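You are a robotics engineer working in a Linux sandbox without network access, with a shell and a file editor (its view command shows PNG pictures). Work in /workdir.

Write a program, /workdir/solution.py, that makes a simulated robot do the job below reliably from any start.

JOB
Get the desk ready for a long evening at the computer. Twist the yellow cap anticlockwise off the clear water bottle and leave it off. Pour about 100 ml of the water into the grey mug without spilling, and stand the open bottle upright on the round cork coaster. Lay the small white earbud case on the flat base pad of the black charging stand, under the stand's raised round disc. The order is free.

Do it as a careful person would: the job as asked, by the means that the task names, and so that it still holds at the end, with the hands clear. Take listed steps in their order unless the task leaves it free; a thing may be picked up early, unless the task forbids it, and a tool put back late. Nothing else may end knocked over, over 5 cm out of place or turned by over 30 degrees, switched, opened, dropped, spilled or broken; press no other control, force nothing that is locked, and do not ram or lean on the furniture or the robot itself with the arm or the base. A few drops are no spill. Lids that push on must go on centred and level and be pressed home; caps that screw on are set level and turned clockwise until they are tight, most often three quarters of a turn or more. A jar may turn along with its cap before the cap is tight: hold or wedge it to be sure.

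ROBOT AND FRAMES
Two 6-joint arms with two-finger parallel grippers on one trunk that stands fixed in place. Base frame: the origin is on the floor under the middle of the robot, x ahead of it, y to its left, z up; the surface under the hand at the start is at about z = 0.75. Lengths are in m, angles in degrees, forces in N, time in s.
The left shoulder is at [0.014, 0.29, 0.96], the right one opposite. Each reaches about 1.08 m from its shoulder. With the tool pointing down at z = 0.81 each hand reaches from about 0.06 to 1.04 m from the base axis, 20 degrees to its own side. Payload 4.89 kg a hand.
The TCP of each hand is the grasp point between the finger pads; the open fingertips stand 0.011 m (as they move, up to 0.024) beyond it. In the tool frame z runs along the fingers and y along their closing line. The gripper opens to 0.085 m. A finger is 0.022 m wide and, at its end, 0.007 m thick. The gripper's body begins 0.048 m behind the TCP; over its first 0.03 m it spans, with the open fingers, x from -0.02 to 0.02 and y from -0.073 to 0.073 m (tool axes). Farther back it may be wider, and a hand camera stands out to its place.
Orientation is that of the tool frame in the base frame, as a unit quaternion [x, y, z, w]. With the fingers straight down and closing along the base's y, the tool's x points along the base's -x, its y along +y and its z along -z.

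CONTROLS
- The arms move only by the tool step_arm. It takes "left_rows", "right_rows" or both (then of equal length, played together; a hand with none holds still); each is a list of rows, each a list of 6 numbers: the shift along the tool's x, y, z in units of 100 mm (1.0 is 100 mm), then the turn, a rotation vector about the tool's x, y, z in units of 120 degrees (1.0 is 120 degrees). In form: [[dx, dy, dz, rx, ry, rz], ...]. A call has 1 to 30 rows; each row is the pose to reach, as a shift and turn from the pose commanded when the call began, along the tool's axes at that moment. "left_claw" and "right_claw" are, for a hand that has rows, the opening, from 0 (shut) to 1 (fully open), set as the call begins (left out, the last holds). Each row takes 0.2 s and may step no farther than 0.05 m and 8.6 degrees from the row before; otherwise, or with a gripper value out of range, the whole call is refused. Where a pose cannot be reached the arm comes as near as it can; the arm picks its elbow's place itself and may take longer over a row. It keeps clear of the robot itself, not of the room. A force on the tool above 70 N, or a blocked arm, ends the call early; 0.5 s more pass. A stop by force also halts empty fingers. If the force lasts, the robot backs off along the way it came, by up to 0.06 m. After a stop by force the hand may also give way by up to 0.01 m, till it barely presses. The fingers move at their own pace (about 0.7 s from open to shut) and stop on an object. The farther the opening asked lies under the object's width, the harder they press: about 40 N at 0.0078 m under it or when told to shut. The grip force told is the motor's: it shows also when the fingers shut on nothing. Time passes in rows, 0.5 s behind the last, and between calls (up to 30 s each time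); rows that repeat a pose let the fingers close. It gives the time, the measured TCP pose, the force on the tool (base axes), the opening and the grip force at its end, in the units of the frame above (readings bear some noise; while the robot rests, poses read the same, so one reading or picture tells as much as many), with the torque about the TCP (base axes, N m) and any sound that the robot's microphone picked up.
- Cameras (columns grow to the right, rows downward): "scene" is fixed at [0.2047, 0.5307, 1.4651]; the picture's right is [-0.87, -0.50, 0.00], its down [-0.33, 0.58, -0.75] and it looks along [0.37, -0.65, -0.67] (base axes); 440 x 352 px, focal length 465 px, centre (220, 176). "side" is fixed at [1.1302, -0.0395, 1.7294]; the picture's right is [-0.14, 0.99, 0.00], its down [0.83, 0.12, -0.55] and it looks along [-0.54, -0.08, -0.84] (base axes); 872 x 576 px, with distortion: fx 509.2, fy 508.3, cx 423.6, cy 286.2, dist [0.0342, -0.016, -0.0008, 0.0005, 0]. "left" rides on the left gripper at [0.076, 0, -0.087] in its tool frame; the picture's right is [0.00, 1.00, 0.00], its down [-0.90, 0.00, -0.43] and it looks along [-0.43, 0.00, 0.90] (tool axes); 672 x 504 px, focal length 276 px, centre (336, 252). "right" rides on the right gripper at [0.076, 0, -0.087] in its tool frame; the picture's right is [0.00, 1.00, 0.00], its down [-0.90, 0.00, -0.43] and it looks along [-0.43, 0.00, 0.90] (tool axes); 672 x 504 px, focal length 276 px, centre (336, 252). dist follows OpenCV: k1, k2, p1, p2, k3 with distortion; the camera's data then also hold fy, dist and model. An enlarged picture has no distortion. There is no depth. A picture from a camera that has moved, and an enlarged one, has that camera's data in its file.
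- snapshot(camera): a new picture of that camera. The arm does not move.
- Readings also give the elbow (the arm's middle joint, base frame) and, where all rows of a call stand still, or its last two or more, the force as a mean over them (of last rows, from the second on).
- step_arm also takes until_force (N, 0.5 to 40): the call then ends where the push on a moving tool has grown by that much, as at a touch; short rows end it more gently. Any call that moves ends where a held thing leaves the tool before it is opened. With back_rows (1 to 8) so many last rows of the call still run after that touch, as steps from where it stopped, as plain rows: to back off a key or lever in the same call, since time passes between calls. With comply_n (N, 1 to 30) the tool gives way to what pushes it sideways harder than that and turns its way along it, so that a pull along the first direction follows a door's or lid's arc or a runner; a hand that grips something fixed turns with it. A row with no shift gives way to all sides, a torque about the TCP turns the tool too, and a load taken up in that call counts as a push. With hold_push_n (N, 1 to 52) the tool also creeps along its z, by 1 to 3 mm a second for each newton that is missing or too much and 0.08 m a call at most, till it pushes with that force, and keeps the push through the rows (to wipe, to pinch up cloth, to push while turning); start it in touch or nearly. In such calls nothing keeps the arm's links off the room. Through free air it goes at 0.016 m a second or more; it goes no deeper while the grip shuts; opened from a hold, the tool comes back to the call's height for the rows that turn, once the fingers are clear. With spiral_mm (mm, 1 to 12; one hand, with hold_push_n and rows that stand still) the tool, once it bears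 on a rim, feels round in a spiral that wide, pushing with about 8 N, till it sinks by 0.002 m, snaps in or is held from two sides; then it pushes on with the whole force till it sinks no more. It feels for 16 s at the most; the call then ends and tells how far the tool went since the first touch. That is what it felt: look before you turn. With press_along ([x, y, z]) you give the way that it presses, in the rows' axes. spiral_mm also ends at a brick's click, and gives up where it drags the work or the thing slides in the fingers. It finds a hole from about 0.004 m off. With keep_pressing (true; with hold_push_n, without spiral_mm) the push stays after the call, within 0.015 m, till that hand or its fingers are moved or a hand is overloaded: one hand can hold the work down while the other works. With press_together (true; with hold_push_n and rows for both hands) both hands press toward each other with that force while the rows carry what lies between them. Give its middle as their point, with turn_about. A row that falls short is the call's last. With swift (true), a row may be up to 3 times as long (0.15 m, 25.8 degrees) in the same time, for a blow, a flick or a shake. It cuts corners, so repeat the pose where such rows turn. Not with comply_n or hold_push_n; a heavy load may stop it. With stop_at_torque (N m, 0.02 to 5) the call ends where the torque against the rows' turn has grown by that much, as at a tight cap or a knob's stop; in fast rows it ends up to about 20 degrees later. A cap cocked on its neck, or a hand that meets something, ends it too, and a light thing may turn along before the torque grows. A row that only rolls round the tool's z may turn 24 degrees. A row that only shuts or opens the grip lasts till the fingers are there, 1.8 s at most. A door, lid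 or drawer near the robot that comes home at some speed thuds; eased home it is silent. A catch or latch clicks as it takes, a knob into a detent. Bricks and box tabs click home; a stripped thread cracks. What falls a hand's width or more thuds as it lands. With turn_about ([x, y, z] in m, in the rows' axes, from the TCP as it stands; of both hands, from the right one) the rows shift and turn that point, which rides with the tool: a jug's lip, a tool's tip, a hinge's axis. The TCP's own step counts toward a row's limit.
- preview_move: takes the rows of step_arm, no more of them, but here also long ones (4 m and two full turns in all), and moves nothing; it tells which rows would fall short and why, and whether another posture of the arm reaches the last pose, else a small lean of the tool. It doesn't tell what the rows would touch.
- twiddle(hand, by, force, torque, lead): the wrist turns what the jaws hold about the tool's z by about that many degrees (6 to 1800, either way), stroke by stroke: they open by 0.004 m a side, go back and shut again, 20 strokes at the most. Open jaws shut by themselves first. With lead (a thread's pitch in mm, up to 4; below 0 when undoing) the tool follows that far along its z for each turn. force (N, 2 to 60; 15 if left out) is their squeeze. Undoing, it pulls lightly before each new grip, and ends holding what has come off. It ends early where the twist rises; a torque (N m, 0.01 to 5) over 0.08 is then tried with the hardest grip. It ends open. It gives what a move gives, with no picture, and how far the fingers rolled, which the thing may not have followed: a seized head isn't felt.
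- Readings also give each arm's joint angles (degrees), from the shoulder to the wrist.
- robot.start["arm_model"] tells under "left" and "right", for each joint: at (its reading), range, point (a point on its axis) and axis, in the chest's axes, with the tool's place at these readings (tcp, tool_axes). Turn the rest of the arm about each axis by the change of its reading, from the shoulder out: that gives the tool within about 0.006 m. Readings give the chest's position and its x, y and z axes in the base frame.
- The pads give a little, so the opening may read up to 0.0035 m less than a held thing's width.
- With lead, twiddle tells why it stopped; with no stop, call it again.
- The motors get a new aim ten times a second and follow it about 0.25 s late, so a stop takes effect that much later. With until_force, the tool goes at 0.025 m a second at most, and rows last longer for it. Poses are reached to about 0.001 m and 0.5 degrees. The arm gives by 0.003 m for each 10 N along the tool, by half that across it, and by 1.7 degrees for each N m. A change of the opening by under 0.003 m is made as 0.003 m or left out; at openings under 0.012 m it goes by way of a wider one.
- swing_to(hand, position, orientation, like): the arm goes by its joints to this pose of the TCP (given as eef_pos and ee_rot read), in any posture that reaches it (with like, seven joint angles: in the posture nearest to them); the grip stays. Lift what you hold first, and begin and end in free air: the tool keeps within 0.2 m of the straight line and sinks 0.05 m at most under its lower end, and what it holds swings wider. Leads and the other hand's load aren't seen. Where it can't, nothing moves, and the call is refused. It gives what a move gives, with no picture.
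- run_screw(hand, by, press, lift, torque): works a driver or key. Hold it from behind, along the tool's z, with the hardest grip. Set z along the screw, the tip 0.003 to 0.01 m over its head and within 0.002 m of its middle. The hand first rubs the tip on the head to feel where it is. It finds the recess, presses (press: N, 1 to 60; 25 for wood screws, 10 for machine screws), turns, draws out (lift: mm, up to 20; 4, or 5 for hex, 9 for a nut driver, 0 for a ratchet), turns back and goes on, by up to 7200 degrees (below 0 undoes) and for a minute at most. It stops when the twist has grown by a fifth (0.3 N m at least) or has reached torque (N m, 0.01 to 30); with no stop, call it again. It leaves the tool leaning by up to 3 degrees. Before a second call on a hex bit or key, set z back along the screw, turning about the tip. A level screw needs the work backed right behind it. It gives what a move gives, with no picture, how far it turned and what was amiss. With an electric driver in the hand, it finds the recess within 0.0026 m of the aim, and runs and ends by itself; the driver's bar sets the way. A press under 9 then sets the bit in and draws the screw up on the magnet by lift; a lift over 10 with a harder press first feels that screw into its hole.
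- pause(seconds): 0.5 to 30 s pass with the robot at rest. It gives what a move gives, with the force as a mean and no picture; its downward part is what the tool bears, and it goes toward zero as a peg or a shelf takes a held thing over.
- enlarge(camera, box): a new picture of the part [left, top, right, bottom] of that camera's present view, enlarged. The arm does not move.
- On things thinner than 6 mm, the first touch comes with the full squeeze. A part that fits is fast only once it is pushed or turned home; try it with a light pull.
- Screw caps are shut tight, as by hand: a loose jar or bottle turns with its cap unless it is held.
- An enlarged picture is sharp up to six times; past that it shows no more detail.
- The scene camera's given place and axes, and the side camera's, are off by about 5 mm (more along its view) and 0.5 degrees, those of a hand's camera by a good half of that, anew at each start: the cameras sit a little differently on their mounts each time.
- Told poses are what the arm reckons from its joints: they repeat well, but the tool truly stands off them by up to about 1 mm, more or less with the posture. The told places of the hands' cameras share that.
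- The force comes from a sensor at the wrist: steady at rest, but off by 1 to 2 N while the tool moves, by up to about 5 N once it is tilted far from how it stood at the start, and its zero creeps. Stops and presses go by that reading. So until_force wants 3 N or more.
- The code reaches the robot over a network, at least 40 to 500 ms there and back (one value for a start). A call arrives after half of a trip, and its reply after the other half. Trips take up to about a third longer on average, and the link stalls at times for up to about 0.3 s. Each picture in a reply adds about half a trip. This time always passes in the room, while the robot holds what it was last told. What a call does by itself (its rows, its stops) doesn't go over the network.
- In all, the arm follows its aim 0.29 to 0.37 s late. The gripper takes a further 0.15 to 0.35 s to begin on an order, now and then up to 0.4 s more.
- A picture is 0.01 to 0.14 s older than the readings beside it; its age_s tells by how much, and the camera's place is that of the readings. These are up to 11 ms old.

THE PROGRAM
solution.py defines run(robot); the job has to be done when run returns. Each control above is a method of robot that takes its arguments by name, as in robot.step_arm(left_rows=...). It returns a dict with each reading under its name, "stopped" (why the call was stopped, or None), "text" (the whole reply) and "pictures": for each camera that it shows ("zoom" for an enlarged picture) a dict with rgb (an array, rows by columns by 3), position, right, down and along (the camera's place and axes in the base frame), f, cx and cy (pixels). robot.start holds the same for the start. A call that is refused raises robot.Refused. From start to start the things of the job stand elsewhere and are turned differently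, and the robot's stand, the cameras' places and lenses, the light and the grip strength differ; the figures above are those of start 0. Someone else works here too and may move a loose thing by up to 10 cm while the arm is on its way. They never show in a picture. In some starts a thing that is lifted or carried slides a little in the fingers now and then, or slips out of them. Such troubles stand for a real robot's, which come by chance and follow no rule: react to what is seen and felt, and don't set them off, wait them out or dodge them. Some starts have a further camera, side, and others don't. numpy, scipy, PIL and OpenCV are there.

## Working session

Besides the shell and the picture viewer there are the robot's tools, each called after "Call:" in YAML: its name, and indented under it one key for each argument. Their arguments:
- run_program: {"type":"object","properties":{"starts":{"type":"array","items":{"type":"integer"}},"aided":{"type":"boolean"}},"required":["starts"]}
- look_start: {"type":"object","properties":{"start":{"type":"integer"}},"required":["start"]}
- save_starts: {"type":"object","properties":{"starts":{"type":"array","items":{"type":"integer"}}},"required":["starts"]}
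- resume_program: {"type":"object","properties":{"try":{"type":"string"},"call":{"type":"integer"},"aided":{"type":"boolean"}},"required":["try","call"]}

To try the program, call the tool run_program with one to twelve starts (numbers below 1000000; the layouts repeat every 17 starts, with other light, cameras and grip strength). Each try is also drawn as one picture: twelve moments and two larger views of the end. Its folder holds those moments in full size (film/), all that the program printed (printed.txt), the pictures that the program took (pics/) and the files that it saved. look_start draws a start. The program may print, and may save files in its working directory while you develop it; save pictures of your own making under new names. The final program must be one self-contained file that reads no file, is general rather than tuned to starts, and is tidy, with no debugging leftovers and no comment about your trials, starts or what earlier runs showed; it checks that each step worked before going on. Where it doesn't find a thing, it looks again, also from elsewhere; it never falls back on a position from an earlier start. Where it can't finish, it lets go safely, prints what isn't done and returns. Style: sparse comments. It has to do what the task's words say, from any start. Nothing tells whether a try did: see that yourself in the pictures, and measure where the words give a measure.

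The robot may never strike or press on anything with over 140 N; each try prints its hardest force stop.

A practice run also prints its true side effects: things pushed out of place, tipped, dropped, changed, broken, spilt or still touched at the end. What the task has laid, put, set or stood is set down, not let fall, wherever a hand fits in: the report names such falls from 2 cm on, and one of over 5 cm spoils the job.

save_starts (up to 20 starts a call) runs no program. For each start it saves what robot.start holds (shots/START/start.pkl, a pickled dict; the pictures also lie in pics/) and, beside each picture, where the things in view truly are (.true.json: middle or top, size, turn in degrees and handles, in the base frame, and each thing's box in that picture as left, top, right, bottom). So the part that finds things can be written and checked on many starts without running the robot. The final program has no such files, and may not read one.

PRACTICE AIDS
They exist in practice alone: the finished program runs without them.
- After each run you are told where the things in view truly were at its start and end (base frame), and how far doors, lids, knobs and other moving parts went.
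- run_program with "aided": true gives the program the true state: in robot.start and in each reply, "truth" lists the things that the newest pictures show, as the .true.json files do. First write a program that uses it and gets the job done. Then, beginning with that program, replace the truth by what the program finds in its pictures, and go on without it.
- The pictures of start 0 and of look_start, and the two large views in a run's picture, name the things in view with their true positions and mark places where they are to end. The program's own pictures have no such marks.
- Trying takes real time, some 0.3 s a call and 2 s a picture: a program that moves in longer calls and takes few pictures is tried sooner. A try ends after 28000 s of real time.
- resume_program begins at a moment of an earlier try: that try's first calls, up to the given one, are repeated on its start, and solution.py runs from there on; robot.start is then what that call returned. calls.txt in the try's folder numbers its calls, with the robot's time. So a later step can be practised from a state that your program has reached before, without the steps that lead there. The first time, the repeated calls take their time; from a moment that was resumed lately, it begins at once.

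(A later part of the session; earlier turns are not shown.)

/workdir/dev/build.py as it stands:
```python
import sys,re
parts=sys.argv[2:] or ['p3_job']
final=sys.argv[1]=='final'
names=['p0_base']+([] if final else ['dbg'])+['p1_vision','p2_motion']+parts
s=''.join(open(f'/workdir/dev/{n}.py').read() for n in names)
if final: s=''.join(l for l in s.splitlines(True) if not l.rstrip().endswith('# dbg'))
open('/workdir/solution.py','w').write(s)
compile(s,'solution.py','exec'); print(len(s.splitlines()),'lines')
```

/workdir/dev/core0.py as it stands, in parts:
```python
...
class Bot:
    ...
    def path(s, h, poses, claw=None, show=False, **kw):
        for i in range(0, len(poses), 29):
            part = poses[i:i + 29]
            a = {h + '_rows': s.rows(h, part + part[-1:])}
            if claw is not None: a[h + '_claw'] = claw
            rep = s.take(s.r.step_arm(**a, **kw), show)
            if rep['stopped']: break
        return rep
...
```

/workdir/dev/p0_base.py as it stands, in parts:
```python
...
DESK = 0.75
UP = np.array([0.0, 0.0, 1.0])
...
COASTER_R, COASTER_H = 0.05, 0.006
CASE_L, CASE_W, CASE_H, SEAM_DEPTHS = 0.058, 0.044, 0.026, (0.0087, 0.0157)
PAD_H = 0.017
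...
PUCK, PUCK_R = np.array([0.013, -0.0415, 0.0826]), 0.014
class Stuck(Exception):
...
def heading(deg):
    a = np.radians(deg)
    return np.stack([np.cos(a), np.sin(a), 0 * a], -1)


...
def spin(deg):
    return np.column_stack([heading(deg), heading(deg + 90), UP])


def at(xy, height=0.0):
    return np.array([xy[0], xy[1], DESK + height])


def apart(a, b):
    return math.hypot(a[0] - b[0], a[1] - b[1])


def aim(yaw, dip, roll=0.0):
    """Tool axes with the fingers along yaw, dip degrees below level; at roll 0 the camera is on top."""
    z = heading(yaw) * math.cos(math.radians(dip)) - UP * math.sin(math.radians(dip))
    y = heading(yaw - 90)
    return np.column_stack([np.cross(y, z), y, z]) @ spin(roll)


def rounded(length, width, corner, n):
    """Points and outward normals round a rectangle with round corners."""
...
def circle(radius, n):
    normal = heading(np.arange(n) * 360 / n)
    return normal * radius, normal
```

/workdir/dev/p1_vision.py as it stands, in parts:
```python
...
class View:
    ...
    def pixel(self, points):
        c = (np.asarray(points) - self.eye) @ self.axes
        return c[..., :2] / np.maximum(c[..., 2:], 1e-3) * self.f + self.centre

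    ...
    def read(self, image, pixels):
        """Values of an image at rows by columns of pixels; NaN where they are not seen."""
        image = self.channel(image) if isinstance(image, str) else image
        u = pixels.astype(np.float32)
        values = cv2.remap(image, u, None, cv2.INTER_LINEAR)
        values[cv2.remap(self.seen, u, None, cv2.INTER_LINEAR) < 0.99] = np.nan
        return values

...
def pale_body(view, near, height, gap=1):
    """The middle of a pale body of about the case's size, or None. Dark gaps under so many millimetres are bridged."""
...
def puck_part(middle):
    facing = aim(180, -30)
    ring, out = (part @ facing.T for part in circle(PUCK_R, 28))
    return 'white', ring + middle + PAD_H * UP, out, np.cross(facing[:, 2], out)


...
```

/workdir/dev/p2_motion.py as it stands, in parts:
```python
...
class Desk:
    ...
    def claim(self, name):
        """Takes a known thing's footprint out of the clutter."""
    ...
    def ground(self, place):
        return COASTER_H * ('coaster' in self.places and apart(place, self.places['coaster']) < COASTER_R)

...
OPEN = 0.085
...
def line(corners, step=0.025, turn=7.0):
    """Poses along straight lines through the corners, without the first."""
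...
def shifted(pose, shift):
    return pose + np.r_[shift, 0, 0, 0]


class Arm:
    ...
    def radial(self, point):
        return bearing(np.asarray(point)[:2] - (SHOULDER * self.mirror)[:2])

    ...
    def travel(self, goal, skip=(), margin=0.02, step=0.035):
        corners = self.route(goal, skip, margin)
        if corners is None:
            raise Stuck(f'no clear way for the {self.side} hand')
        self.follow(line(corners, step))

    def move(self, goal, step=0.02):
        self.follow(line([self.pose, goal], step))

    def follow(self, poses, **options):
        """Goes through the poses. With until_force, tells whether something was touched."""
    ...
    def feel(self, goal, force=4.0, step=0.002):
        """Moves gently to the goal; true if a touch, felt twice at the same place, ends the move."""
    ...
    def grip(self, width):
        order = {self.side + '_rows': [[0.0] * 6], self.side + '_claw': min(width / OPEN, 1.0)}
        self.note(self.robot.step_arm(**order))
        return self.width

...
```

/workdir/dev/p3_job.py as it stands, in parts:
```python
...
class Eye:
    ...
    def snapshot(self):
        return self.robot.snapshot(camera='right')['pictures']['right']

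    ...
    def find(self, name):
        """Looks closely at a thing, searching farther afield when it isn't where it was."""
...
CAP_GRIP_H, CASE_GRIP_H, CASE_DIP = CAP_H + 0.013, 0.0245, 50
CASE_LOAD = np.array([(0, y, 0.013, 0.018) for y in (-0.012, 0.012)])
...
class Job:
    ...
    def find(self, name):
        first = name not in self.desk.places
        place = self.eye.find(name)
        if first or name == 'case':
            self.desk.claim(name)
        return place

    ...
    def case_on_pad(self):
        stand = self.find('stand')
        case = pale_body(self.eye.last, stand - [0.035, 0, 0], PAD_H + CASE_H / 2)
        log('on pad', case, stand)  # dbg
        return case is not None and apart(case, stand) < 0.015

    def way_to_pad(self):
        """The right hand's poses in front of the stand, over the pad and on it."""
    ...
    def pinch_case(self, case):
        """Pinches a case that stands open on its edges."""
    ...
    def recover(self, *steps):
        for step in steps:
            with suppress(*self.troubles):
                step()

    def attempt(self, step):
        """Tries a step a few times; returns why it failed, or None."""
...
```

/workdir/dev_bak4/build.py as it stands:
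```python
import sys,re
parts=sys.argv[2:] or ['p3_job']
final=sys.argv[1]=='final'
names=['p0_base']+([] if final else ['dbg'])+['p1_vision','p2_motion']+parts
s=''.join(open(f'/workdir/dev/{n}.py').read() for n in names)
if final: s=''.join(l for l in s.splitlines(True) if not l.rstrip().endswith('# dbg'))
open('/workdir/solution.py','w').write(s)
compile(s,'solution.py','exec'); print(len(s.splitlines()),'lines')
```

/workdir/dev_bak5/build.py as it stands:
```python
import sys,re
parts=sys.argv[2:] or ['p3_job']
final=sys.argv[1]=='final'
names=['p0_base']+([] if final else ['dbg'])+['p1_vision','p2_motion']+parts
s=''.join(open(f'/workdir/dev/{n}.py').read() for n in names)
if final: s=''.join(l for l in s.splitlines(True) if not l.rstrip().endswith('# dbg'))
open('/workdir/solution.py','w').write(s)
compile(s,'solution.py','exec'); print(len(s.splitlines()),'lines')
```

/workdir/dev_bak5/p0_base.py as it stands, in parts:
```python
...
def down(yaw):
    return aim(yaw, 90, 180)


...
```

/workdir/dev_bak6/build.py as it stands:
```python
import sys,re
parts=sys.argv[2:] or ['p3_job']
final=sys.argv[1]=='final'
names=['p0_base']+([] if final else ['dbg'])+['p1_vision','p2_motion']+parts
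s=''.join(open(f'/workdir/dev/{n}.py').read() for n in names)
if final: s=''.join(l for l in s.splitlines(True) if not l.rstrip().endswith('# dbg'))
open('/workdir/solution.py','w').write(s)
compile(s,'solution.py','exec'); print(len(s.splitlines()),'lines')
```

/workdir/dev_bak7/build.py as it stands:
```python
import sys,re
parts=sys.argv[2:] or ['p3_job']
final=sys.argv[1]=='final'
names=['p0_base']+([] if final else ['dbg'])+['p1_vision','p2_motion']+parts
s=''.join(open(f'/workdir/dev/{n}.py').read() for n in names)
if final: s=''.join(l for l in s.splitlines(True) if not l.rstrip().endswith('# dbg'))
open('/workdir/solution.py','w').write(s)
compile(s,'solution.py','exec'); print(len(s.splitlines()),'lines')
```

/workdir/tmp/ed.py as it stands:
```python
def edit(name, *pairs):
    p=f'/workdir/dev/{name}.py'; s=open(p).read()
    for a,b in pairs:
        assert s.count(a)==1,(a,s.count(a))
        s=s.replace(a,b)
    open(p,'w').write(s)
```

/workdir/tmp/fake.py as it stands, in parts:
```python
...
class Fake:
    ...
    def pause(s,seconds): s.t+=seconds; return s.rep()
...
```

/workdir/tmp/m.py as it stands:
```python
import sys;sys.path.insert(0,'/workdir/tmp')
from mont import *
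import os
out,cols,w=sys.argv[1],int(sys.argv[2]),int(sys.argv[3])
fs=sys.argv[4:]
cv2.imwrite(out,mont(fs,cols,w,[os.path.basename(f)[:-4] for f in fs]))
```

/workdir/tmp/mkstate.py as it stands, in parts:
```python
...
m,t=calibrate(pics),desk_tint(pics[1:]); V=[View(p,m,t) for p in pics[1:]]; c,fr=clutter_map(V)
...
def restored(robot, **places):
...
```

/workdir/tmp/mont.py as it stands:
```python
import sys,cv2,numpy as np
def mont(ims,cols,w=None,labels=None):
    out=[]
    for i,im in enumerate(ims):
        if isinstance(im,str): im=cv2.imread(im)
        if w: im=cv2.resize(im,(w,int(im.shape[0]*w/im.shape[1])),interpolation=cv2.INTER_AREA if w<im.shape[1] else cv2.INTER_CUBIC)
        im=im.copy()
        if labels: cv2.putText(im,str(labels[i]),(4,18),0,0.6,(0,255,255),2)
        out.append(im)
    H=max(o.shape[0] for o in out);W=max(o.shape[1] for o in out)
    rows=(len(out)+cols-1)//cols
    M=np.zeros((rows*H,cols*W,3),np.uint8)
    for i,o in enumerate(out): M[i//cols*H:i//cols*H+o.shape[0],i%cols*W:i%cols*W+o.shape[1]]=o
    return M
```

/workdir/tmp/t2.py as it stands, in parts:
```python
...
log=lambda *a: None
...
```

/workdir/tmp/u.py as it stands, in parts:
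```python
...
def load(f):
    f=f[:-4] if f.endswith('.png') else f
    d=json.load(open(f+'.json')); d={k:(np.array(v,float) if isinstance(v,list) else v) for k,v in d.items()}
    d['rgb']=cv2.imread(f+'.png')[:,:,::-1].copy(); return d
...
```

View /workdir/tmp/a.png

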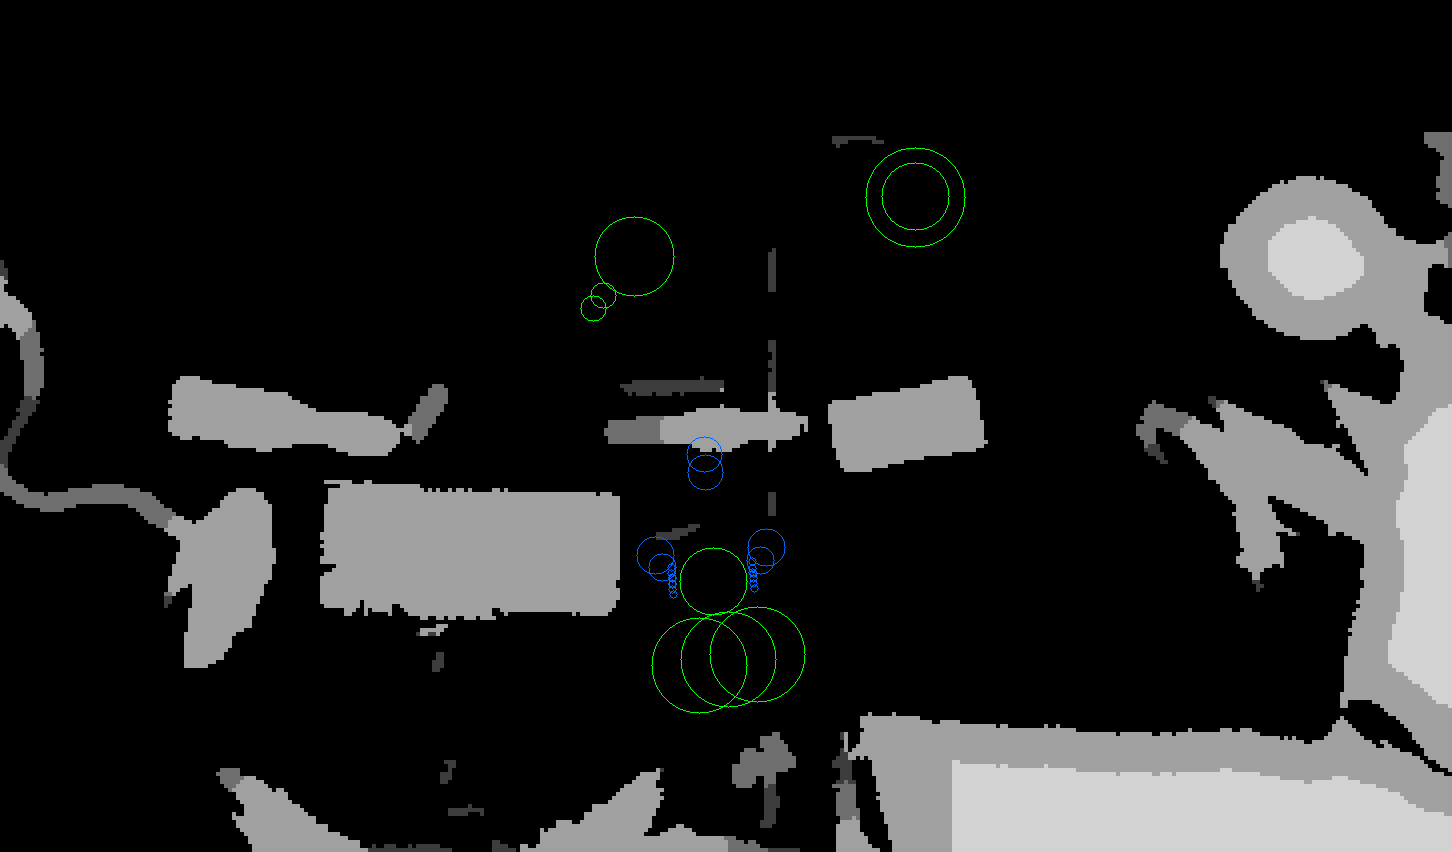

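```bash
cd /workdir && cat tmp/mkstate.py | cut -c1-220 && cat > tmp/t37.py <<'EOF'
from t36 import *
from u import mont
S=np.array([0.947,-0.024,11]); C=np.array(eval(sys.argv[1])); rr=float(sys.argv[2]); tilt=float(sys.argv[3])
W=lambda p: np.asarray(p)@spin(S[2]).T+at(S)
ims=[]
vs=V[1:4]+[View(load(R+'/pics/134_zoom.png'),m,t),View(load(R+'/pics/000_side.png')),View(load(R+'/pics/000_scene.png'))]
for v in vs:
    c0=v.pixel(W([0.01,0,0.08])); s=0.11*v.f/np.linalg.norm(W([0,0,0.08])-v.eye); k=500/(2*s)
    M=np.float32([[k,0,250-k*c0[0]],[0,k,250-k*c0[1]]])
    im=cv2.warpAffine((np.clip(v.rgb/255,0,1)**0.55*255).astype(np.uint8)[:,:,::-1].copy(),M,(500,500),flags=cv2.INTER_CUBIC)
    for P,col in ((circle(rr,40)[0]@aim(180,-tilt).T+C,(0,255,0)),(puck_part(PUCK)[1],(0,0,255)),(rounded(0.093,0.111,0.02,60)[0]+[0.0135,0,PAD_H],(255,255,0)),(np.linspace([0.04,0,0.017],[0.04,0,0.147],14),(255,0,255))):
        for u in (v.pixel(W(P))-c0)*k+250: cv2.circle(im,(int(u[0]),int(u[1])),1,col,-1)
    ims.append(im)
cv2.imwrite('/workdir/tmp/a.png',np.vstack([np.hstack(ims[:3]),np.hstack(ims[3:])]))
EOF
cd tmp && python3 t37.py 0.015,0.028,0.13 0.03 30
```

```text
import sys; sys.path.insert(0,'/workdir/tmp')
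from t2 import *
R='/workdir/runs/'+sys.argv[1]
pics=[load(f) for f in sorted(glob.glob(R+'/pics/*_right.png'))[:6]]
m,t=calibrate(pics),desk_tint(pics[1:]); V=[View(p,m,t) for p in pics[1:]]; c,fr=clutter_map(V)
P={n:candidates(V,n)[0][:3].tolist() for n in ('bottle','mug','coaster','case')}
open('/workdir/dev/st.py','w').write(f'''


def restored(robot, **places):
    job = Job(robot)
    l, r, desk, eye = job.left, job.right, job.desk, job.eye
    l.flip = 1 if l.angles[5] > 0 else -1
    l.pose = np.r_[l.position, bearing(l.axes[:, 2]), 0, 0]
    r.pose = np.r_[r.position, bearing(r.axes[:, 1]) - 90, math.degrees(math.asin(min(-r.axes[2, 2], 1))), 180]
    eye.mount, eye.tint, eye.views, eye.capped = np.array({m.tolist()}), np.array({t.tolist()}), [None], False
    desk.front = {float(fr)}
    desk.set_clutter(np.unpackbits(np.frombuffer(bytes.fromhex('{np.packbits(c).tobytes().hex()}'), np.uint8))[:{c.size}].reshape({c.shape}) > 0)
    desk.places = {{k: np.array(v) for k, v in {P}.items()}}
    for n in list(desk.places):
        desk.claim(n)
    for k, v in places.items():
        if v is None: del desk.places[k]
        else: desk.places[k] = np.array(v, float)
    return job


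def truth(job, tag):
    T = job.robot.snapshot(camera='right').get('truth') or []
    T = T['things'] if isinstance(T, dict) else T
    log(tag, job.right.position - [0, 0, DESK], job.right.width, [{{k: v for k, v in t.items() if k not in ('box', 'name', 'size', 'camera', 'handles')}} for t in T if 'earbud' in t['name']])
''')
print(P)
[ 8.81446597e-01 -3.69928530e-02 -8.60425962e+01]
```

View /workdir/tmp/a.png

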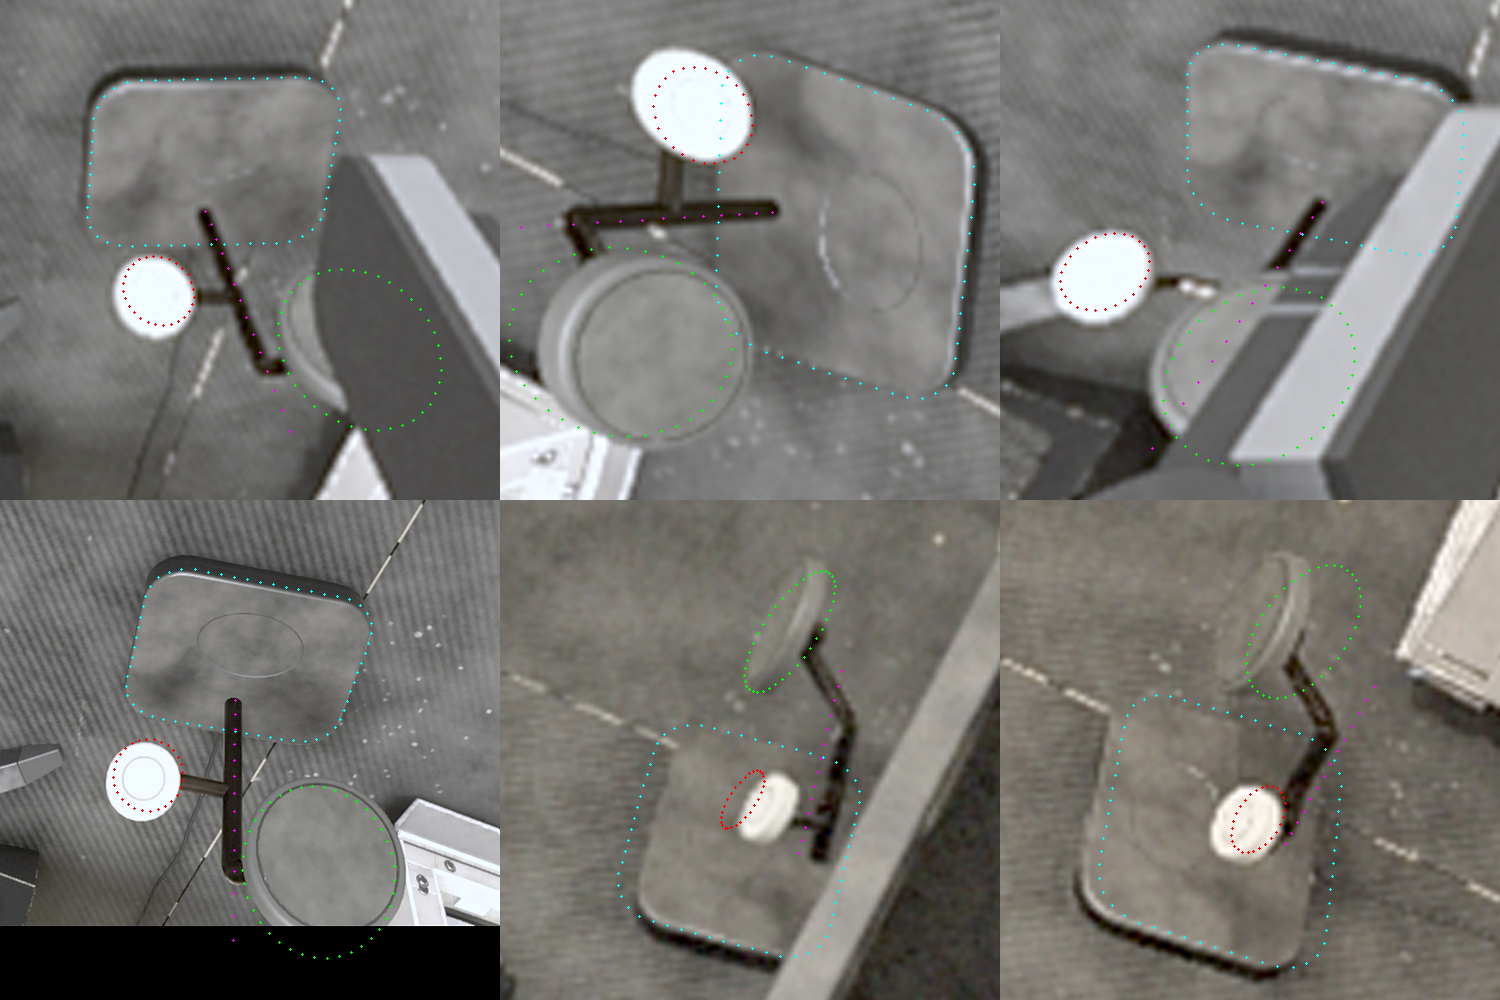

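```bash
cd /workdir && python3 tmp/mkstate.py 052_start139 && cat > tmp/fix2.py <<'EOF'
import sys; sys.path.insert(0,'/workdir/tmp')
from ed import edit
edit('p0_base',
 ("""# The stand's white watch charger, from the middle of the pad, with x towards the stem.
PUCK, PUCK_R = np.array([0.013, -0.0415, 0.0826]), 0.014
""","""# Parts of the stand, from the middle of the pad with x towards the stem: the white watch charger,
# and boxes (middle, half size) round the base and the raised parts.
PUCK, PUCK_R = np.array([0.013, -0.0415, 0.0826]), 0.014
STAND_BOXES = (((0.0135, 0, -0.01), (0.047, 0.056, 0.01)), ((0.018, 0.002, 0.105), (0.03, 0.062, 0.042)))
"""))
edit('p2_motion',
 ("""        if 'stand' in self.places and 'stand' not in skip:
            stand = self.places['stand']
            posts += [(*(at(stand) + spin(stand[2]) @ [0.013, y, 0])[:2], 0.048, 0.165) for y in (-0.03, 0, 0.03)]
""",""),
 ("""            gaps.append(self.places['stand'][0] - x)
""","""            gaps += [self.places['stand'][0] + 0.015 - x, self.off_stand(np.c_[x, y, height + DESK])]
"""),
 ("""    def room(self, spheres, skip=()):
""","""    def off_stand(self, points):
        stand = self.places['stand']
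        local = (points - at(stand, PAD_H)) @ spin(stand[2])
        return np.min([np.linalg.norm(np.maximum(np.abs(local - middle) - half, 0), axis=-1)
                       for middle, half in STAND_BOXES], axis=0)

    def room(self, spheres, skip=()):
"""))
edit('p3_job',
 ('''    def press_lid(self, case):
        """Presses lightly on the lid, giving way along its arc. True if the fingertips got as low as a shut lid."""
        arm = self.right
        above = np.r_[at(case, CASE_H + 0.065), arm.radial(case), 90, 180]
        way = line([above, shifted(above, -0.05 * UP)], 0.003)
        if arm.room(way, ('top', 'case'), 0.001).min() < 0.003:
            raise Stuck('there is no room over the case')
        arm.travel(above)
        arm.grip(0)
        with suppress(Stuck):
            arm.follow(way, until_force=10, comply_n=2)
        log('pressed', arm.position - at(case), arm.force)  # dbg
        shut = arm.position[2] < DESK + CASE_H + 0.029
        arm.move(above)
        arm.grip(OPEN)
        return shut
''','''    def poise_over(self, case):
        """Brings the shut fingertips over the case, as upright as there is room for; returns their way down."""
        arm = self.right
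        for dip in (90, 75, 62, 50):
            axes = aim(arm.radial(case), dip, 180)
            tip = at(case, CASE_H + 0.04 + self.desk.ground(case))
            above = np.r_[tip - axes @ [0.011 * (dip < 90), 0, 0.0235], arm.radial(case), dip, 180]
            way = line([above, shifted(above, -0.05 * UP)], 0.003)
            if arm.room(way[:-3], ('top', 'case', 'clutter'), 0.001).min() > 0.003:
                arm.grip(0)
                arm.travel(above)
                return way
        raise Stuck('there is no room over the case')

    def press_lid(self, case):
        """Presses lightly on the lid, giving way along its arc. True if the fingertips got as low as a shut lid."""
        arm, way = self.right, self.poise_over(case)
        with suppress(Stuck):
            arm.follow(way, until_force=10, comply_n=2)
        log('pressed', arm.position - at(case), arm.force)  # dbg
        shut = arm.position[2] < way[-1][2] + 0.0155
        arm.move(way[0])
        arm.grip(OPEN)
        return shut

    def draw_case(self, case, shift):
        """Draws the case along with a fingertip."""
        arm, way = self.right, self.poise_over(case)
        if arm.feel(way[-1], 4, 0.003):
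            log('touch', arm.position - way[-1][:3], arm.force)  # dbg
            with suppress(Stuck):
                arm.follow(line([arm.pose, shifted(arm.pose, shift)], 0.0025), hold_push_n=4,
                           press_along=(-UP @ arm.axes).tolist())
            log('drawn', arm.position - way[-1][:3], arm.force)  # dbg
            self.desk.places['case'] = np.r_[(at(case) + shift)[:2], 0]
        arm.move(shifted(arm.pose, 0.04 * UP))
        arm.grip(OPEN)
'''))
edit('p2_motion',
 ("""        return COASTER_H * ('coaster' in self.places and apart(place, self.places['coaster']) < COASTER_R)
""","""        if 'stand' in self.places and self.off_stand(at(place)) < 0.012:
            return PAD_H
        return COASTER_H * ('coaster' in self.places and apart(place, self.places['coaster']) < COASTER_R)
"""))
EOF
python3 tmp/fix2.py && cat > dev/e18.py <<'EOF'


def short(job, tag):
    T = job.robot.snapshot(camera='right').get('truth') or []
    T = T['things'] if isinstance(T, dict) else T
    b = [t for t in T if t['name'] == 'earbud case']; l = [t for t in T if t['name'] == 'earbud case lid']
    print('T', tag, 'tcp', job.right.position.round(3), 'tilt', b and b[0].get('tilt', 0), b and b[0]['centre'], b and b[0]['yaw'], 'lid', l and l[0]['now'])
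    return b and np.array(b[0]['centre'])


def run(robot):
    job = restored(robot, bottle=(0.496, 0.165, 0), stand=(0.947, -0.024, 11), cap=(0.52, -0.3, 0))
    job.desk.handle = -38
    job.desk.claim('stand')
    case = short(job, 'start')
    job.desk.places['case'] = np.r_[case[:2], 0]
    for shift in ([-0.06, 0, 0], [0, 0.06, 0], [0.04, -0.04, 0]):
        job.draw_case(case, np.array(shift))
        case = short(job, 'drawn')
    print(open('log.txt').read())
EOF
python3 dev/build.py dev p3_job st e18
```

```text
{'bottle': [0.48400000000000015, 0.0420000000000007, 0.0], 'mug': [0.5560000000000003, -0.11599999999999944, 0.0], 'coaster': [0.49700000000000016, 0.1650000000000008, 0.0], 'case': [0.7960000000000005, -0.0799999999999994, -75.0]}
1661 lines
```

Call:
resume_program:
  try: "052_start139"
  call: 159
  aided: true

```text
start 139: the program ran to its end; ended at 362 s after 25 calls; force stops 0; side effects: none; picture: runs/053_start139/film.png
truly, at the start (base frame, m): water bottle middle [0.47, 0.054, 0.856], turned 143.0 degrees; mug middle [0.57, -0.126, 0.797], turned -38.0 degrees; coaster top [0.494, 0.166, 0.756], turned 87.0 degrees; earbud case middle [0.795, -0.076, 0.758], turned 112.0 degrees; charging stand base pad top [0.947, -0.024, 0.767], turned -79.0 degrees; lid middle [0.47, 0.054, 0.96], turned 143.0 degrees; yellow pencil middle [0.742, 0.448, 0.828], turned -86.0 degrees; blue pencil middle [0.729, 0.449, 0.819], turned -86.0 degrees; blue phone middle [0.722, 0.155, 0.754], turned 11.0 degrees; pen pot middle [0.728, 0.435, 0.799], turned -90.0 degrees; coaster middle [0.494, 0.166, 0.753], turned 87.0 degrees; desk lamp middle [0.646, 0.542, 0.955], turned 85.0 degrees; buckle watch strap middle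 [0.723, 0.018, 0.752], turned to 0.9 degrees (shut -20.0, open 75.0); pen middle [0.683, -0.1, 0.755], turned -88.0 degrees; desk lamp plug middle [0.735, 0.626, 0.9], turned -11.0 degrees
truly, at the end (base frame, m): water bottle middle [0.496, 0.165, 0.862], turned 148.0 degrees; mug middle [0.57, -0.126, 0.797], turned -38.0 degrees; coaster top [0.494, 0.166, 0.756], turned 87.0 degrees; earbud case middle [0.857, -0.014, 0.758], turned 93.0 degrees; charging stand base pad top [0.947, -0.024, 0.767], turned -79.0 degrees; earbud case lid middle [0.857, -0.015, 0.771], turned to -0.0 degrees (shut 0.0, open 105.0); phone charging disc middle [0.947, 0.005, 0.881], turned to -0.0 degrees (shut 0.0, open 73.0); charging stand middle [0.961, -0.022, 0.817], turned -79.0 degrees; escape key middle [0.885, -0.149, 0.779], slid to -0.0 (shut 0.0, open 0.004); tab key middle [0.866, -0.153, 0.778], slid to -0.0 (shut 0.0, open 0.004); caps lock key middle [0.847, -0.154, 0.777], slid to -0.0 (shut 0.0, open 0.004); control key middle [0.809, -0.148, 0.776], slid to -0.0 (shut 0.0, open 0.004); shift key middle [0.827, -0.158, 0.776], slid to -0.0 (shut 0.0, open 0.004); smart watch middle [0.725, -0.035, 0.755], turned 2.0 degrees; one key middle [0.884, -0.168, 0.779], slid to -0.0 (shut 0.0, open 0.004); buckle watch strap middle [0.723, 0.018, 0.752], turned to 0.9 degrees (shut -20.0, open 75.0)
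truly, parts that move: buckle watch strap turns from -20 (shut) to 75 (open) degrees: 0.9 at the start, 0.9 to 0.9 on the way, 0.9 at the end; alt key slides from 0 (shut) to 4 (open) mm: -0 at the start, -0 to -0 on the way, -0 at the end; monitor turns from -4 (shut) to 20 (open) degrees: -0 at the start, -0 to -0 on the way, -0 at the end; space bar slides from 0 (shut) to 4 (open) mm: -0 at the start, -0 to -0 on the way, -0 at the end; system key slides from 0 (shut) to 4 (open) mm: -0 at the start, -0 to -0 on the way, -0 at the end; letter c key slides from 0 (shut) to 4 (open) mm: -0 at the start, -0 to -0 on the way, -0 at the end; letter x key slides from 0 (shut) to 4 (open) mm: -0 at the start, -0 to -0 on the way, -0 at the end; letter v key slides from 0 (shut) to 4 (open) mm: -0 at the start, -0 to -0 on the way, -0 at the end
T start tcp [ 0.794 -0.079  0.984] tilt 0 [0.88, -0.036, 0.758] 94.0 lid -0.0
T drawn tcp [ 0.824 -0.034  0.838] tilt 0 [0.82, -0.036, 0.758] 94.0 lid -0.0
T drawn tcp [0.821 0.024 0.837] tilt 0 [0.819, 0.022, 0.758] 93.0 lid -0.0
T drawn tcp [ 0.859 -0.019  0.838] tilt 0 [0.857, -0.014, 0.758] 93.0 lid -0.0
stopped right stopped in row 16 (right hand): the force on the tool changed by as much as was asked; the commanded pose now lies on the row's line, as far along as the tool got [  0.8847  -0.0339   0.8012  25.0933  75.     180.    ] [  0.8841  -0.0341   0.7915  25.0933  75.     180.    ] [0.  0.6 1.4] 0.0
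stopped right stopped in row 3 (right hand): the force on the tool changed by as much as was asked; the commanded pose now lies on the row's line, as far along as the tool got [  0.885   -0.034    0.8012  25.0933  75.     180.    ] [  0.8841  -0.0341   0.7915  25.0933  75.     180.    ] [-0.1  0.6  1. ] 0.0
touch [0.0009 0.0001 0.0097] [-0.1  0.6  1. ]
drawn [-0.0587  0.0006  0.0097] [1.5 0.2 3. ]
stopped right stopped in row 16 (right hand): the force on the tool changed by as much as was asked; the commanded pose now lies on the row's line, as far along as the tool got [  0.8202  -0.0355   0.7991  26.8058  90.     180.    ] [  0.82    -0.036    0.7895  26.8058  90.     180.    ] [ 0.4 -0.1  1. ] 0.0
stopped right stopped in row 3 (right hand): the force on the tool changed by as much as was asked; the commanded pose now lies on the row's line, as far along as the tool got [  0.8203  -0.0357   0.7991  26.8058  90.     180.    ] [  0.82    -0.036    0.7895  26.8058  90.     180.    ] [0.6 0.1 0.7] 0.0
touch [0.0003 0.0003 0.0096] [0.6 0.1 0.7]
drawn [-0.0004  0.0605  0.0097] [ 0.1 -1.1  4.4]
stopped right stopped in row 16 (right hand): the force on the tool changed by as much as was asked; the commanded pose now lies on the row's line, as far along as the tool got [  0.819    0.0213   0.7993  30.2142  90.     180.    ] [  0.819    0.022    0.7895  30.2142  90.     180.    ] [-0.5  0.1  1.1] 0.0
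stopped right stopped in row 3 (right hand): the force on the tool changed by as much as was asked; the commanded pose now lies on the row's line, as far along as the tool got [  0.819    0.0213   0.7993  30.2142  90.     180.    ] [  0.819    0.022    0.7895  30.2142  90.     180.    ] [0.  0.5 0.9] 0.0
touch [ 0.     -0.0007  0.0098] [0.  0.5 0.9]
drawn [ 0.0397 -0.0402  0.0095] [-2.1  1.7  4.5]
```

```bash
cd /workdir && cat > tmp/fix3.py <<'EOF'
import sys; sys.path.insert(0,'/workdir/tmp')
from ed import edit
edit('p2_motion',
 ('''    def free_spots(self, near, keep_off=()):
''','''    def bare(self, points, skip=()):
        """How far points of the desk top are from the things and the front edge."""
        return np.minimum(self.room(np.insert(points, 3, 0, -1), ('top', *skip)), points[..., 0] - self.front - 0.02)

    def free_spots(self, near, keep_off=()):
'''),
 ('''        room = self.room(np.c_[spots, np.zeros(len(spots))], ('top',))
        room = np.minimum(room, spots[:, 0] - self.front - 0.02)
''','''        room = self.bare(spots)
'''))
edit('p3_job',
 ('''    def draw_case(self, case, shift):
        """Draws the case along with a fingertip."""
        arm, way = self.right, self.poise_over(case)
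        if arm.feel(way[-1], 4, 0.003):
            log('touch', arm.position - way[-1][:3], arm.force)  # dbg
''','''    def draw_case(self, case):
        """Draws the case with a fingertip to where there is more room."""
        arm, way = self.right, self.poise_over(case)
        shifts = 0.065 * heading(np.arange(0, 360, 15))
        shifts = shifts[arm.room([shifted(way[-4], shift) for shift in shifts], ('top', 'case', 'clutter')) > 0.003]
        if len(shifts) and arm.feel(way[-1], 4, 0.003):
            shift = shifts[sum(self.desk.bare(at(case) + k * shifts, ('case',)) for k in (0.5, 0.75, 1)).argmax()]
            log('touch', shift, arm.position - way[-1][:3], arm.force)  # dbg
'''),
 ('''        if room < -0.004:
            raise Stuck('there is no room for the fingers round the case')
''','''        if room < -0.002:
            self.draw_case(case)
            raise Stuck('there is no room for the fingers round the case')
'''),
 ('''    def case_on_pad(self):
        stand = self.find('stand')
        case = pale_body(self.eye.last, stand - [0.035, 0, 0], PAD_H + CASE_H / 2)
        log('on pad', case, stand)  # dbg
        return case is not None and apart(case, stand) < 0.015
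''','''    def case_on_pad(self):
        """True if the case lies on the pad. One that lies askew on the stand's base is drawn off it."""
        stand = self.find('stand')
        case = pale_body(self.eye.last, stand - [0.035, 0, 0], PAD_H + CASE_H / 2)
        log('on pad', case, stand)  # dbg
        if case is not None and apart(case, stand) > 0.015 and self.desk.off_stand(at(case)) < 0.03:
            self.draw_case(case)
        return case is not None and apart(case, stand) < 0.015
'''),
 ('''        """Makes sure that a case which has slid or slipped is shut."""
        for tries in range(3):
''','''        """Makes sure that a case which has slid or slipped lies flat and shut."""
        for tries in range(4):
'''),
 ('''            if seen is None and not tries:
                self.pinch_case(case)
            elif self.press_lid(case):
                return
''','''            if seen is None and tries % 2 == 0:
                self.recover(lambda: (self.draw_case if tries else self.pinch_case)(case))
            elif self.press_lid(case) and seen is not None:
                return
'''))
EOF
python3 tmp/fix3.py && cat > dev/e19.py <<'EOF'


def short(job, tag):
    T = job.robot.snapshot(camera='right').get('truth') or []
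    T = T['things'] if isinstance(T, dict) else T
    b = [t for t in T if t['name'] == 'earbud case']; l = [t for t in T if t['name'] == 'earbud case lid']
    if b: print('  ', tag, 'tilt', b[0].get('tilt', 0), b[0]['centre'], b[0]['yaw'], 'lid', l and l[0]['now'])
    else: print('  ', tag, 'unseen')


def run(robot):
    job = restored(robot, bottle=(0.496, 0.165, 0), stand=(0.947, -0.024, 11), cap=(0.52, -0.3, 0), case=None)
    job.desk.handle = -38
    job.desk.claim('stand')
    arm = job.right
    for name in ('press_lid', 'pinch_case', 'fold_case_down', 'draw_case', 'tip_case_over', 'move_case_clear'):
        def logged(*a, step=getattr(job, name), name=name):
            try:
                ok = step(*a)
            except Stuck as e:
                print('  ', name, 'stuck:', e)
                raise
            short(job, f'{name} {ok}')
            return ok
        setattr(job, name, logged)
    arm.load = CASE_LOAD
    for k, (x, y, h, turn) in enumerate(DROPS):
        stand = job.desk.places['stand']
        before, over, end = job.way_to_pad()
        if k:
            arm.grip(0.074); arm.travel(before); arm.move(over); arm.move(end, 0.005); arm.grip(0); arm.move(over, 0.005); arm.move(before)
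            arm.load = CASE_LOAD; job.desk.places.pop('case', None)
        pose = np.r_[at(stand, h + CASE_GRIP_H) + spin(stand[2]) @ [x, y, 0], stand[2] + turn, CASE_DIP, 180]
        arm.travel(before, margin=0.012); arm.move(pose); arm.grip(0.07); arm.move(shifted(pose, 0.03 * UP - 0.02 * heading(pose[3]))); arm.grip(0)
        print('drop', k, x, y, h, turn); short(job, 'landed')
        log('=== drop', k)
        t = robot.pause(seconds=0.5)['time_s']
        job.recover(job.free_right_hand)
        why = job.attempt(job.lay_case)
        short(job, f"end {why} {robot.pause(seconds=0.5)['time_s'] - t:.0f}s")
        if why:
            break
EOF
cp dev/e19.py dev/e19a.py; echo "DROPS = [(-0.065, 0, 0.057, 0), (-0.045, 0, 0.044, 0), (-0.037, 0, 0.04, 10), (-0.025, 0, 0.036, -10), (-0.06, 0, 0.057, 35)]" >> dev/e19a.py; python3 dev/build.py dev p3_job st e19a
```

```text
1694 lines
```

Call:
resume_program:
  try: "052_start139"
  call: 146
  aided: true

```text
start 139: the program ran to its end; ended at 1171 s after 725 calls; force stops 0; side effects: none; picture: runs/054_start139/film.png
truly, at the start (base frame, m): water bottle middle [0.47, 0.054, 0.856], turned 143.0 degrees; mug middle [0.57, -0.126, 0.797], turned -38.0 degrees; coaster top [0.494, 0.166, 0.756], turned 87.0 degrees; earbud case middle [0.795, -0.076, 0.758], turned 112.0 degrees; charging stand base pad top [0.947, -0.024, 0.767], turned -79.0 degrees; lid middle [0.47, 0.054, 0.96], turned 143.0 degrees; yellow pencil middle [0.742, 0.448, 0.828], turned -86.0 degrees; blue pencil middle [0.729, 0.449, 0.819], turned -86.0 degrees; blue phone middle [0.722, 0.155, 0.754], turned 11.0 degrees; pen pot middle [0.728, 0.435, 0.799], turned -90.0 degrees; coaster middle [0.494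, 0.166, 0.753], turned 87.0 degrees; desk lamp middle [0.646, 0.542, 0.955], turned 85.0 degrees; buckle watch strap middle [0.723, 0.018, 0.752], turned to 0.9 degrees (shut -20.0, open 75.0); pen middle [0.683, -0.1, 0.755], turned -88.0 degrees; desk lamp plug middle [0.735, 0.626, 0.9], turned -11.0 degrees
truly, at the end (base frame, m): water bottle middle [0.496, 0.165, 0.862], turned 148.0 degrees; mug middle [0.57, -0.126, 0.797], turned -38.0 degrees; coaster top [0.494, 0.166, 0.756], turned 87.0 degrees; earbud case middle [0.872, -0.037, 0.758], turned 96.0 degrees; charging stand base pad top [0.947, -0.024, 0.767], turned -79.0 degrees; computer plug middle [0.823, 0.609, 1.36], turned -11.0 degrees
truly, parts that move: buckle watch strap turns from -20 (shut) to 75 (open) degrees: 0.9 at the start, 0.9 to 0.9 on the way, 0.9 at the end; alt key slides from 0 (shut) to 4 (open) mm: -0 at the start, -0 to -0 on the way, -0 at the end; monitor turns from -4 (shut) to 20 (open) degrees: -0 at the start, -0 to -0 on the way, -0 at the end; space bar slides from 0 (shut) to 4 (open) mm: -0 at the start, -0 to -0 on the way, -0 at the end; system key slides from 0 (shut) to 4 (open) mm: -0 at the start, -0 to -0 on the way, -0 at the end; letter c key slides from 0 (shut) to 4 (open) mm: -0 at the start, -0 to -0 on the way, -0 at the end; letter x key slides from 0 (shut) to 4 (open) mm: -0 at the start, -0 to -0 on the way, -0 at the end; letter v key slides from 0 (shut) to 4 (open) mm: -0 at the start, -0 to -0 on the way, -0 at the end
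drop 0 -0.065 0 0.057 0
   landed tilt 0 [0.872, -0.037, 0.758] 96.0 lid 102.9
   pinch_case stuck: no clear way for the right hand
   press_lid True tilt 0 [0.872, -0.037, 0.758] 96.0 lid 102.9
   draw_case None tilt 0 [0.872, -0.037, 0.758] 96.0 lid 102.9
   press_lid True tilt 0 [0.872, -0.037, 0.758] 96.0 lid 102.9
   move_case_clear None tilt 0 [0.872, -0.037, 0.758] 96.0 lid 102.9
   tip_case_over None tilt 0 [0.872, -0.037, 0.758] 96.0 lid 102.9
   move_case_clear None tilt 0 [0.872, -0.037, 0.758] 96.0 lid 102.9
   move_case_clear None tilt 0 [0.872, -0.037, 0.758] 96.0 lid 102.9
   move_case_clear None tilt 0 [0.872, -0.037, 0.758] 96.0 lid 102.9
   move_case_clear None tilt 0 [0.872, -0.037, 0.758] 96.0 lid 102.9
   tip_case_over None tilt 0 [0.872, -0.037, 0.758] 96.0 lid 102.9
   move_case_clear None tilt 0 [0.872, -0.037, 0.758] 96.0 lid 102.9
   move_case_clear None tilt 0 [0.872, -0.037, 0.758] 96.0 lid 102.9
   move_case_clear None tilt 0 [0.872, -0.037, 0.758] 96.0 lid 102.9
   tip_case_over None tilt 0 [0.872, -0.037, 0.758] 96.0 lid 102.9
   move_case_clear None tilt 0 [0.872, -0.037, 0.758] 96.0 lid 102.9
   move_case_clear None tilt 0 [0.872, -0.037, 0.758] 96.0 lid 102.9
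   move_case_clear None tilt 0 [0.872, -0.037, 0.758] 96.0 lid 102.9
   move_case_clear None tilt 0 [0.872, -0.037, 0.758] 96.0 lid 102.9
   tip_case_over None tilt 0 [0.872, -0.037, 0.758] 96.0 lid 102.9
   move_case_clear None tilt 0 [0.872, -0.037, 0.758] 96.0 lid 102.9
   move_case_clear None tilt 0 [0.872, -0.037, 0.758] 96.0 lid 102.9
   move_case_clear None tilt 0 [0.872, -0.037, 0.758] 96.0 lid 102.9
   move_case_clear None tilt 0 [0.872, -0.037, 0.758] 96.0 lid 102.9
   move_case_clear None tilt 0 [0.872, -0.037, 0.758] 96.0 lid 102.9
   move_case_clear None tilt 0 [0.872, -0.037, 0.758] 96.0 lid 102.9
   tip_case_over None tilt 0 [0.872, -0.037, 0.758] 96.0 lid 102.9
   move_case_clear None tilt 0 [0.872, -0.037, 0.758] 96.0 lid 102.9
   move_case_clear None tilt 0 [0.872, -0.037, 0.758] 96.0 lid 102.9
   end the case was not found 872s tilt 0 [0.872, -0.037, 0.758] 96.0 lid []
```

```bash
cd /workdir && grep -v "^stopped\|^stand\|^seam" runs/054_start139/log.txt | cut -c1-190 | head -n 48; P=runs/054_start139/pics; python3 tmp/m.py tmp/a.png 4 420 $(ls $P/*zoom.png | head -n 12)
```

```text
=== drop 0
glance case [ 0.8633 -0.0402] None
open case None [ 0.8644 -0.0391  0.776 ] [  0.8633  -0.0402 101.    ]
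upright grasp -0.0012 [  0.8644  -0.0391   0.7745 101.      90.     180.    ] 0.06
glance case [ 0.8644 -0.0391] None
open case None [ 0.8645 -0.0389  0.776 ] [  0.8644  -0.0391 101.    ]
pressed [0.0002 0.     0.0403] [-0.5  0.1  2.5]
glance case [ 0.8645 -0.0389] None
open case None [ 0.8642 -0.0394  0.776 ] [  0.8645  -0.0389 101.    ]
glance case [ 0.8642 -0.0394] None
open case None [ 0.8641 -0.0392  0.776 ] [  0.8642  -0.0394 101.    ]
pressed [0.0007 0.0003 0.0403] [-0.3  0.2  0.8]
glance mug [ 0.556 -0.116] [ 0.557  -0.1161  0.    ] mug
glance stand [ 0.947 -0.024] [ 0.9509 -0.0245 11.4056] puck
on pad None [ 0.9509 -0.0245 11.4056]
glance case [ 0.8641 -0.0392] None
glance case (np.float64(0.865563948457356), np.float64(-0.04072306516097701)) None
glance case (np.float64(0.8265639484573574), np.float64(-0.15922306516097712)) None
glance case (np.float64(0.8715639484573557), np.float64(-0.03922306516097701)) [  0.8693  -0.0398 -84.1876] case
slanted grasp -0.0154 [  0.8663  -0.0401   0.7745   5.8124  50.     180.    ]
upright grasp 0.007 [  0.8693  -0.0398   0.7745   5.8124  90.     180.    ] 0.074
case not picked
glance case [ 0.8693 -0.0398] None
glance case (np.float64(0.8647706152125437), np.float64(-0.03975461370332775)) None
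glance case (np.float64(0.8272706152125451), np.float64(-0.15825461370332786)) None
glance case (np.float64(0.8707706152125435), np.float64(-0.03825461370332775)) None
glance case (np.float64(0.8242706152125452), np.float64(-0.15675461370332786)) None
glance case [ 0.8693 -0.0398] None
glance case [ 0.862 -0.042] [  0.8501  -0.0419 -84.2169] case on edge
slanted grasp -0.0154 [  0.8471  -0.0422   0.7745   5.7831  50.     180.    ]
upright grasp 0.0198 [  0.8501  -0.0419   0.7745   5.7831  90.     180.    ] 0.074
case not picked
glance case [ 0.8501 -0.0419] None
glance case (np.float64(0.8650542459166684), np.float64(-0.04036599211244668)) None
glance case (np.float64(0.8305542459166696), np.float64(-0.1633659921124468)) None
glance case (np.float64(0.8620542459166685), np.float64(-0.05086599211244669)) None
glance case (np.float64(0.8245542459166698), np.float64(-0.15736599211244678)) None
glance case [ 0.8501 -0.0419] [  0.869   -0.0398 -84.0142] case
slanted grasp -0.0154 [  0.866   -0.0401   0.7745   5.9858  50.     180.    ]
upright grasp 0.0072 [  0.869   -0.0398   0.7745   5.9858  90.     180.    ] 0.074
case not picked
glance case [ 0.869  -0.0398] [  0.8693  -0.0394 -83.9895] case
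slanted grasp -0.0154 [  0.8663  -0.0397   0.7745   6.0105  50.     180.    ]
upright grasp 0.0069 [  0.8693  -0.0394   0.7745   6.0105  90.     180.    ] 0.074
case not picked
glance case [ 0.8693 -0.0394] None
glance case (np.float64(0.8647806061807022), np.float64(-0.03936600774589352)) [  0.8699  -0.0391 -83.7954] case
slanted grasp -0.0154 [  0.8669  -0.0395   0.7745   6.2046  50.     180.    ]
```

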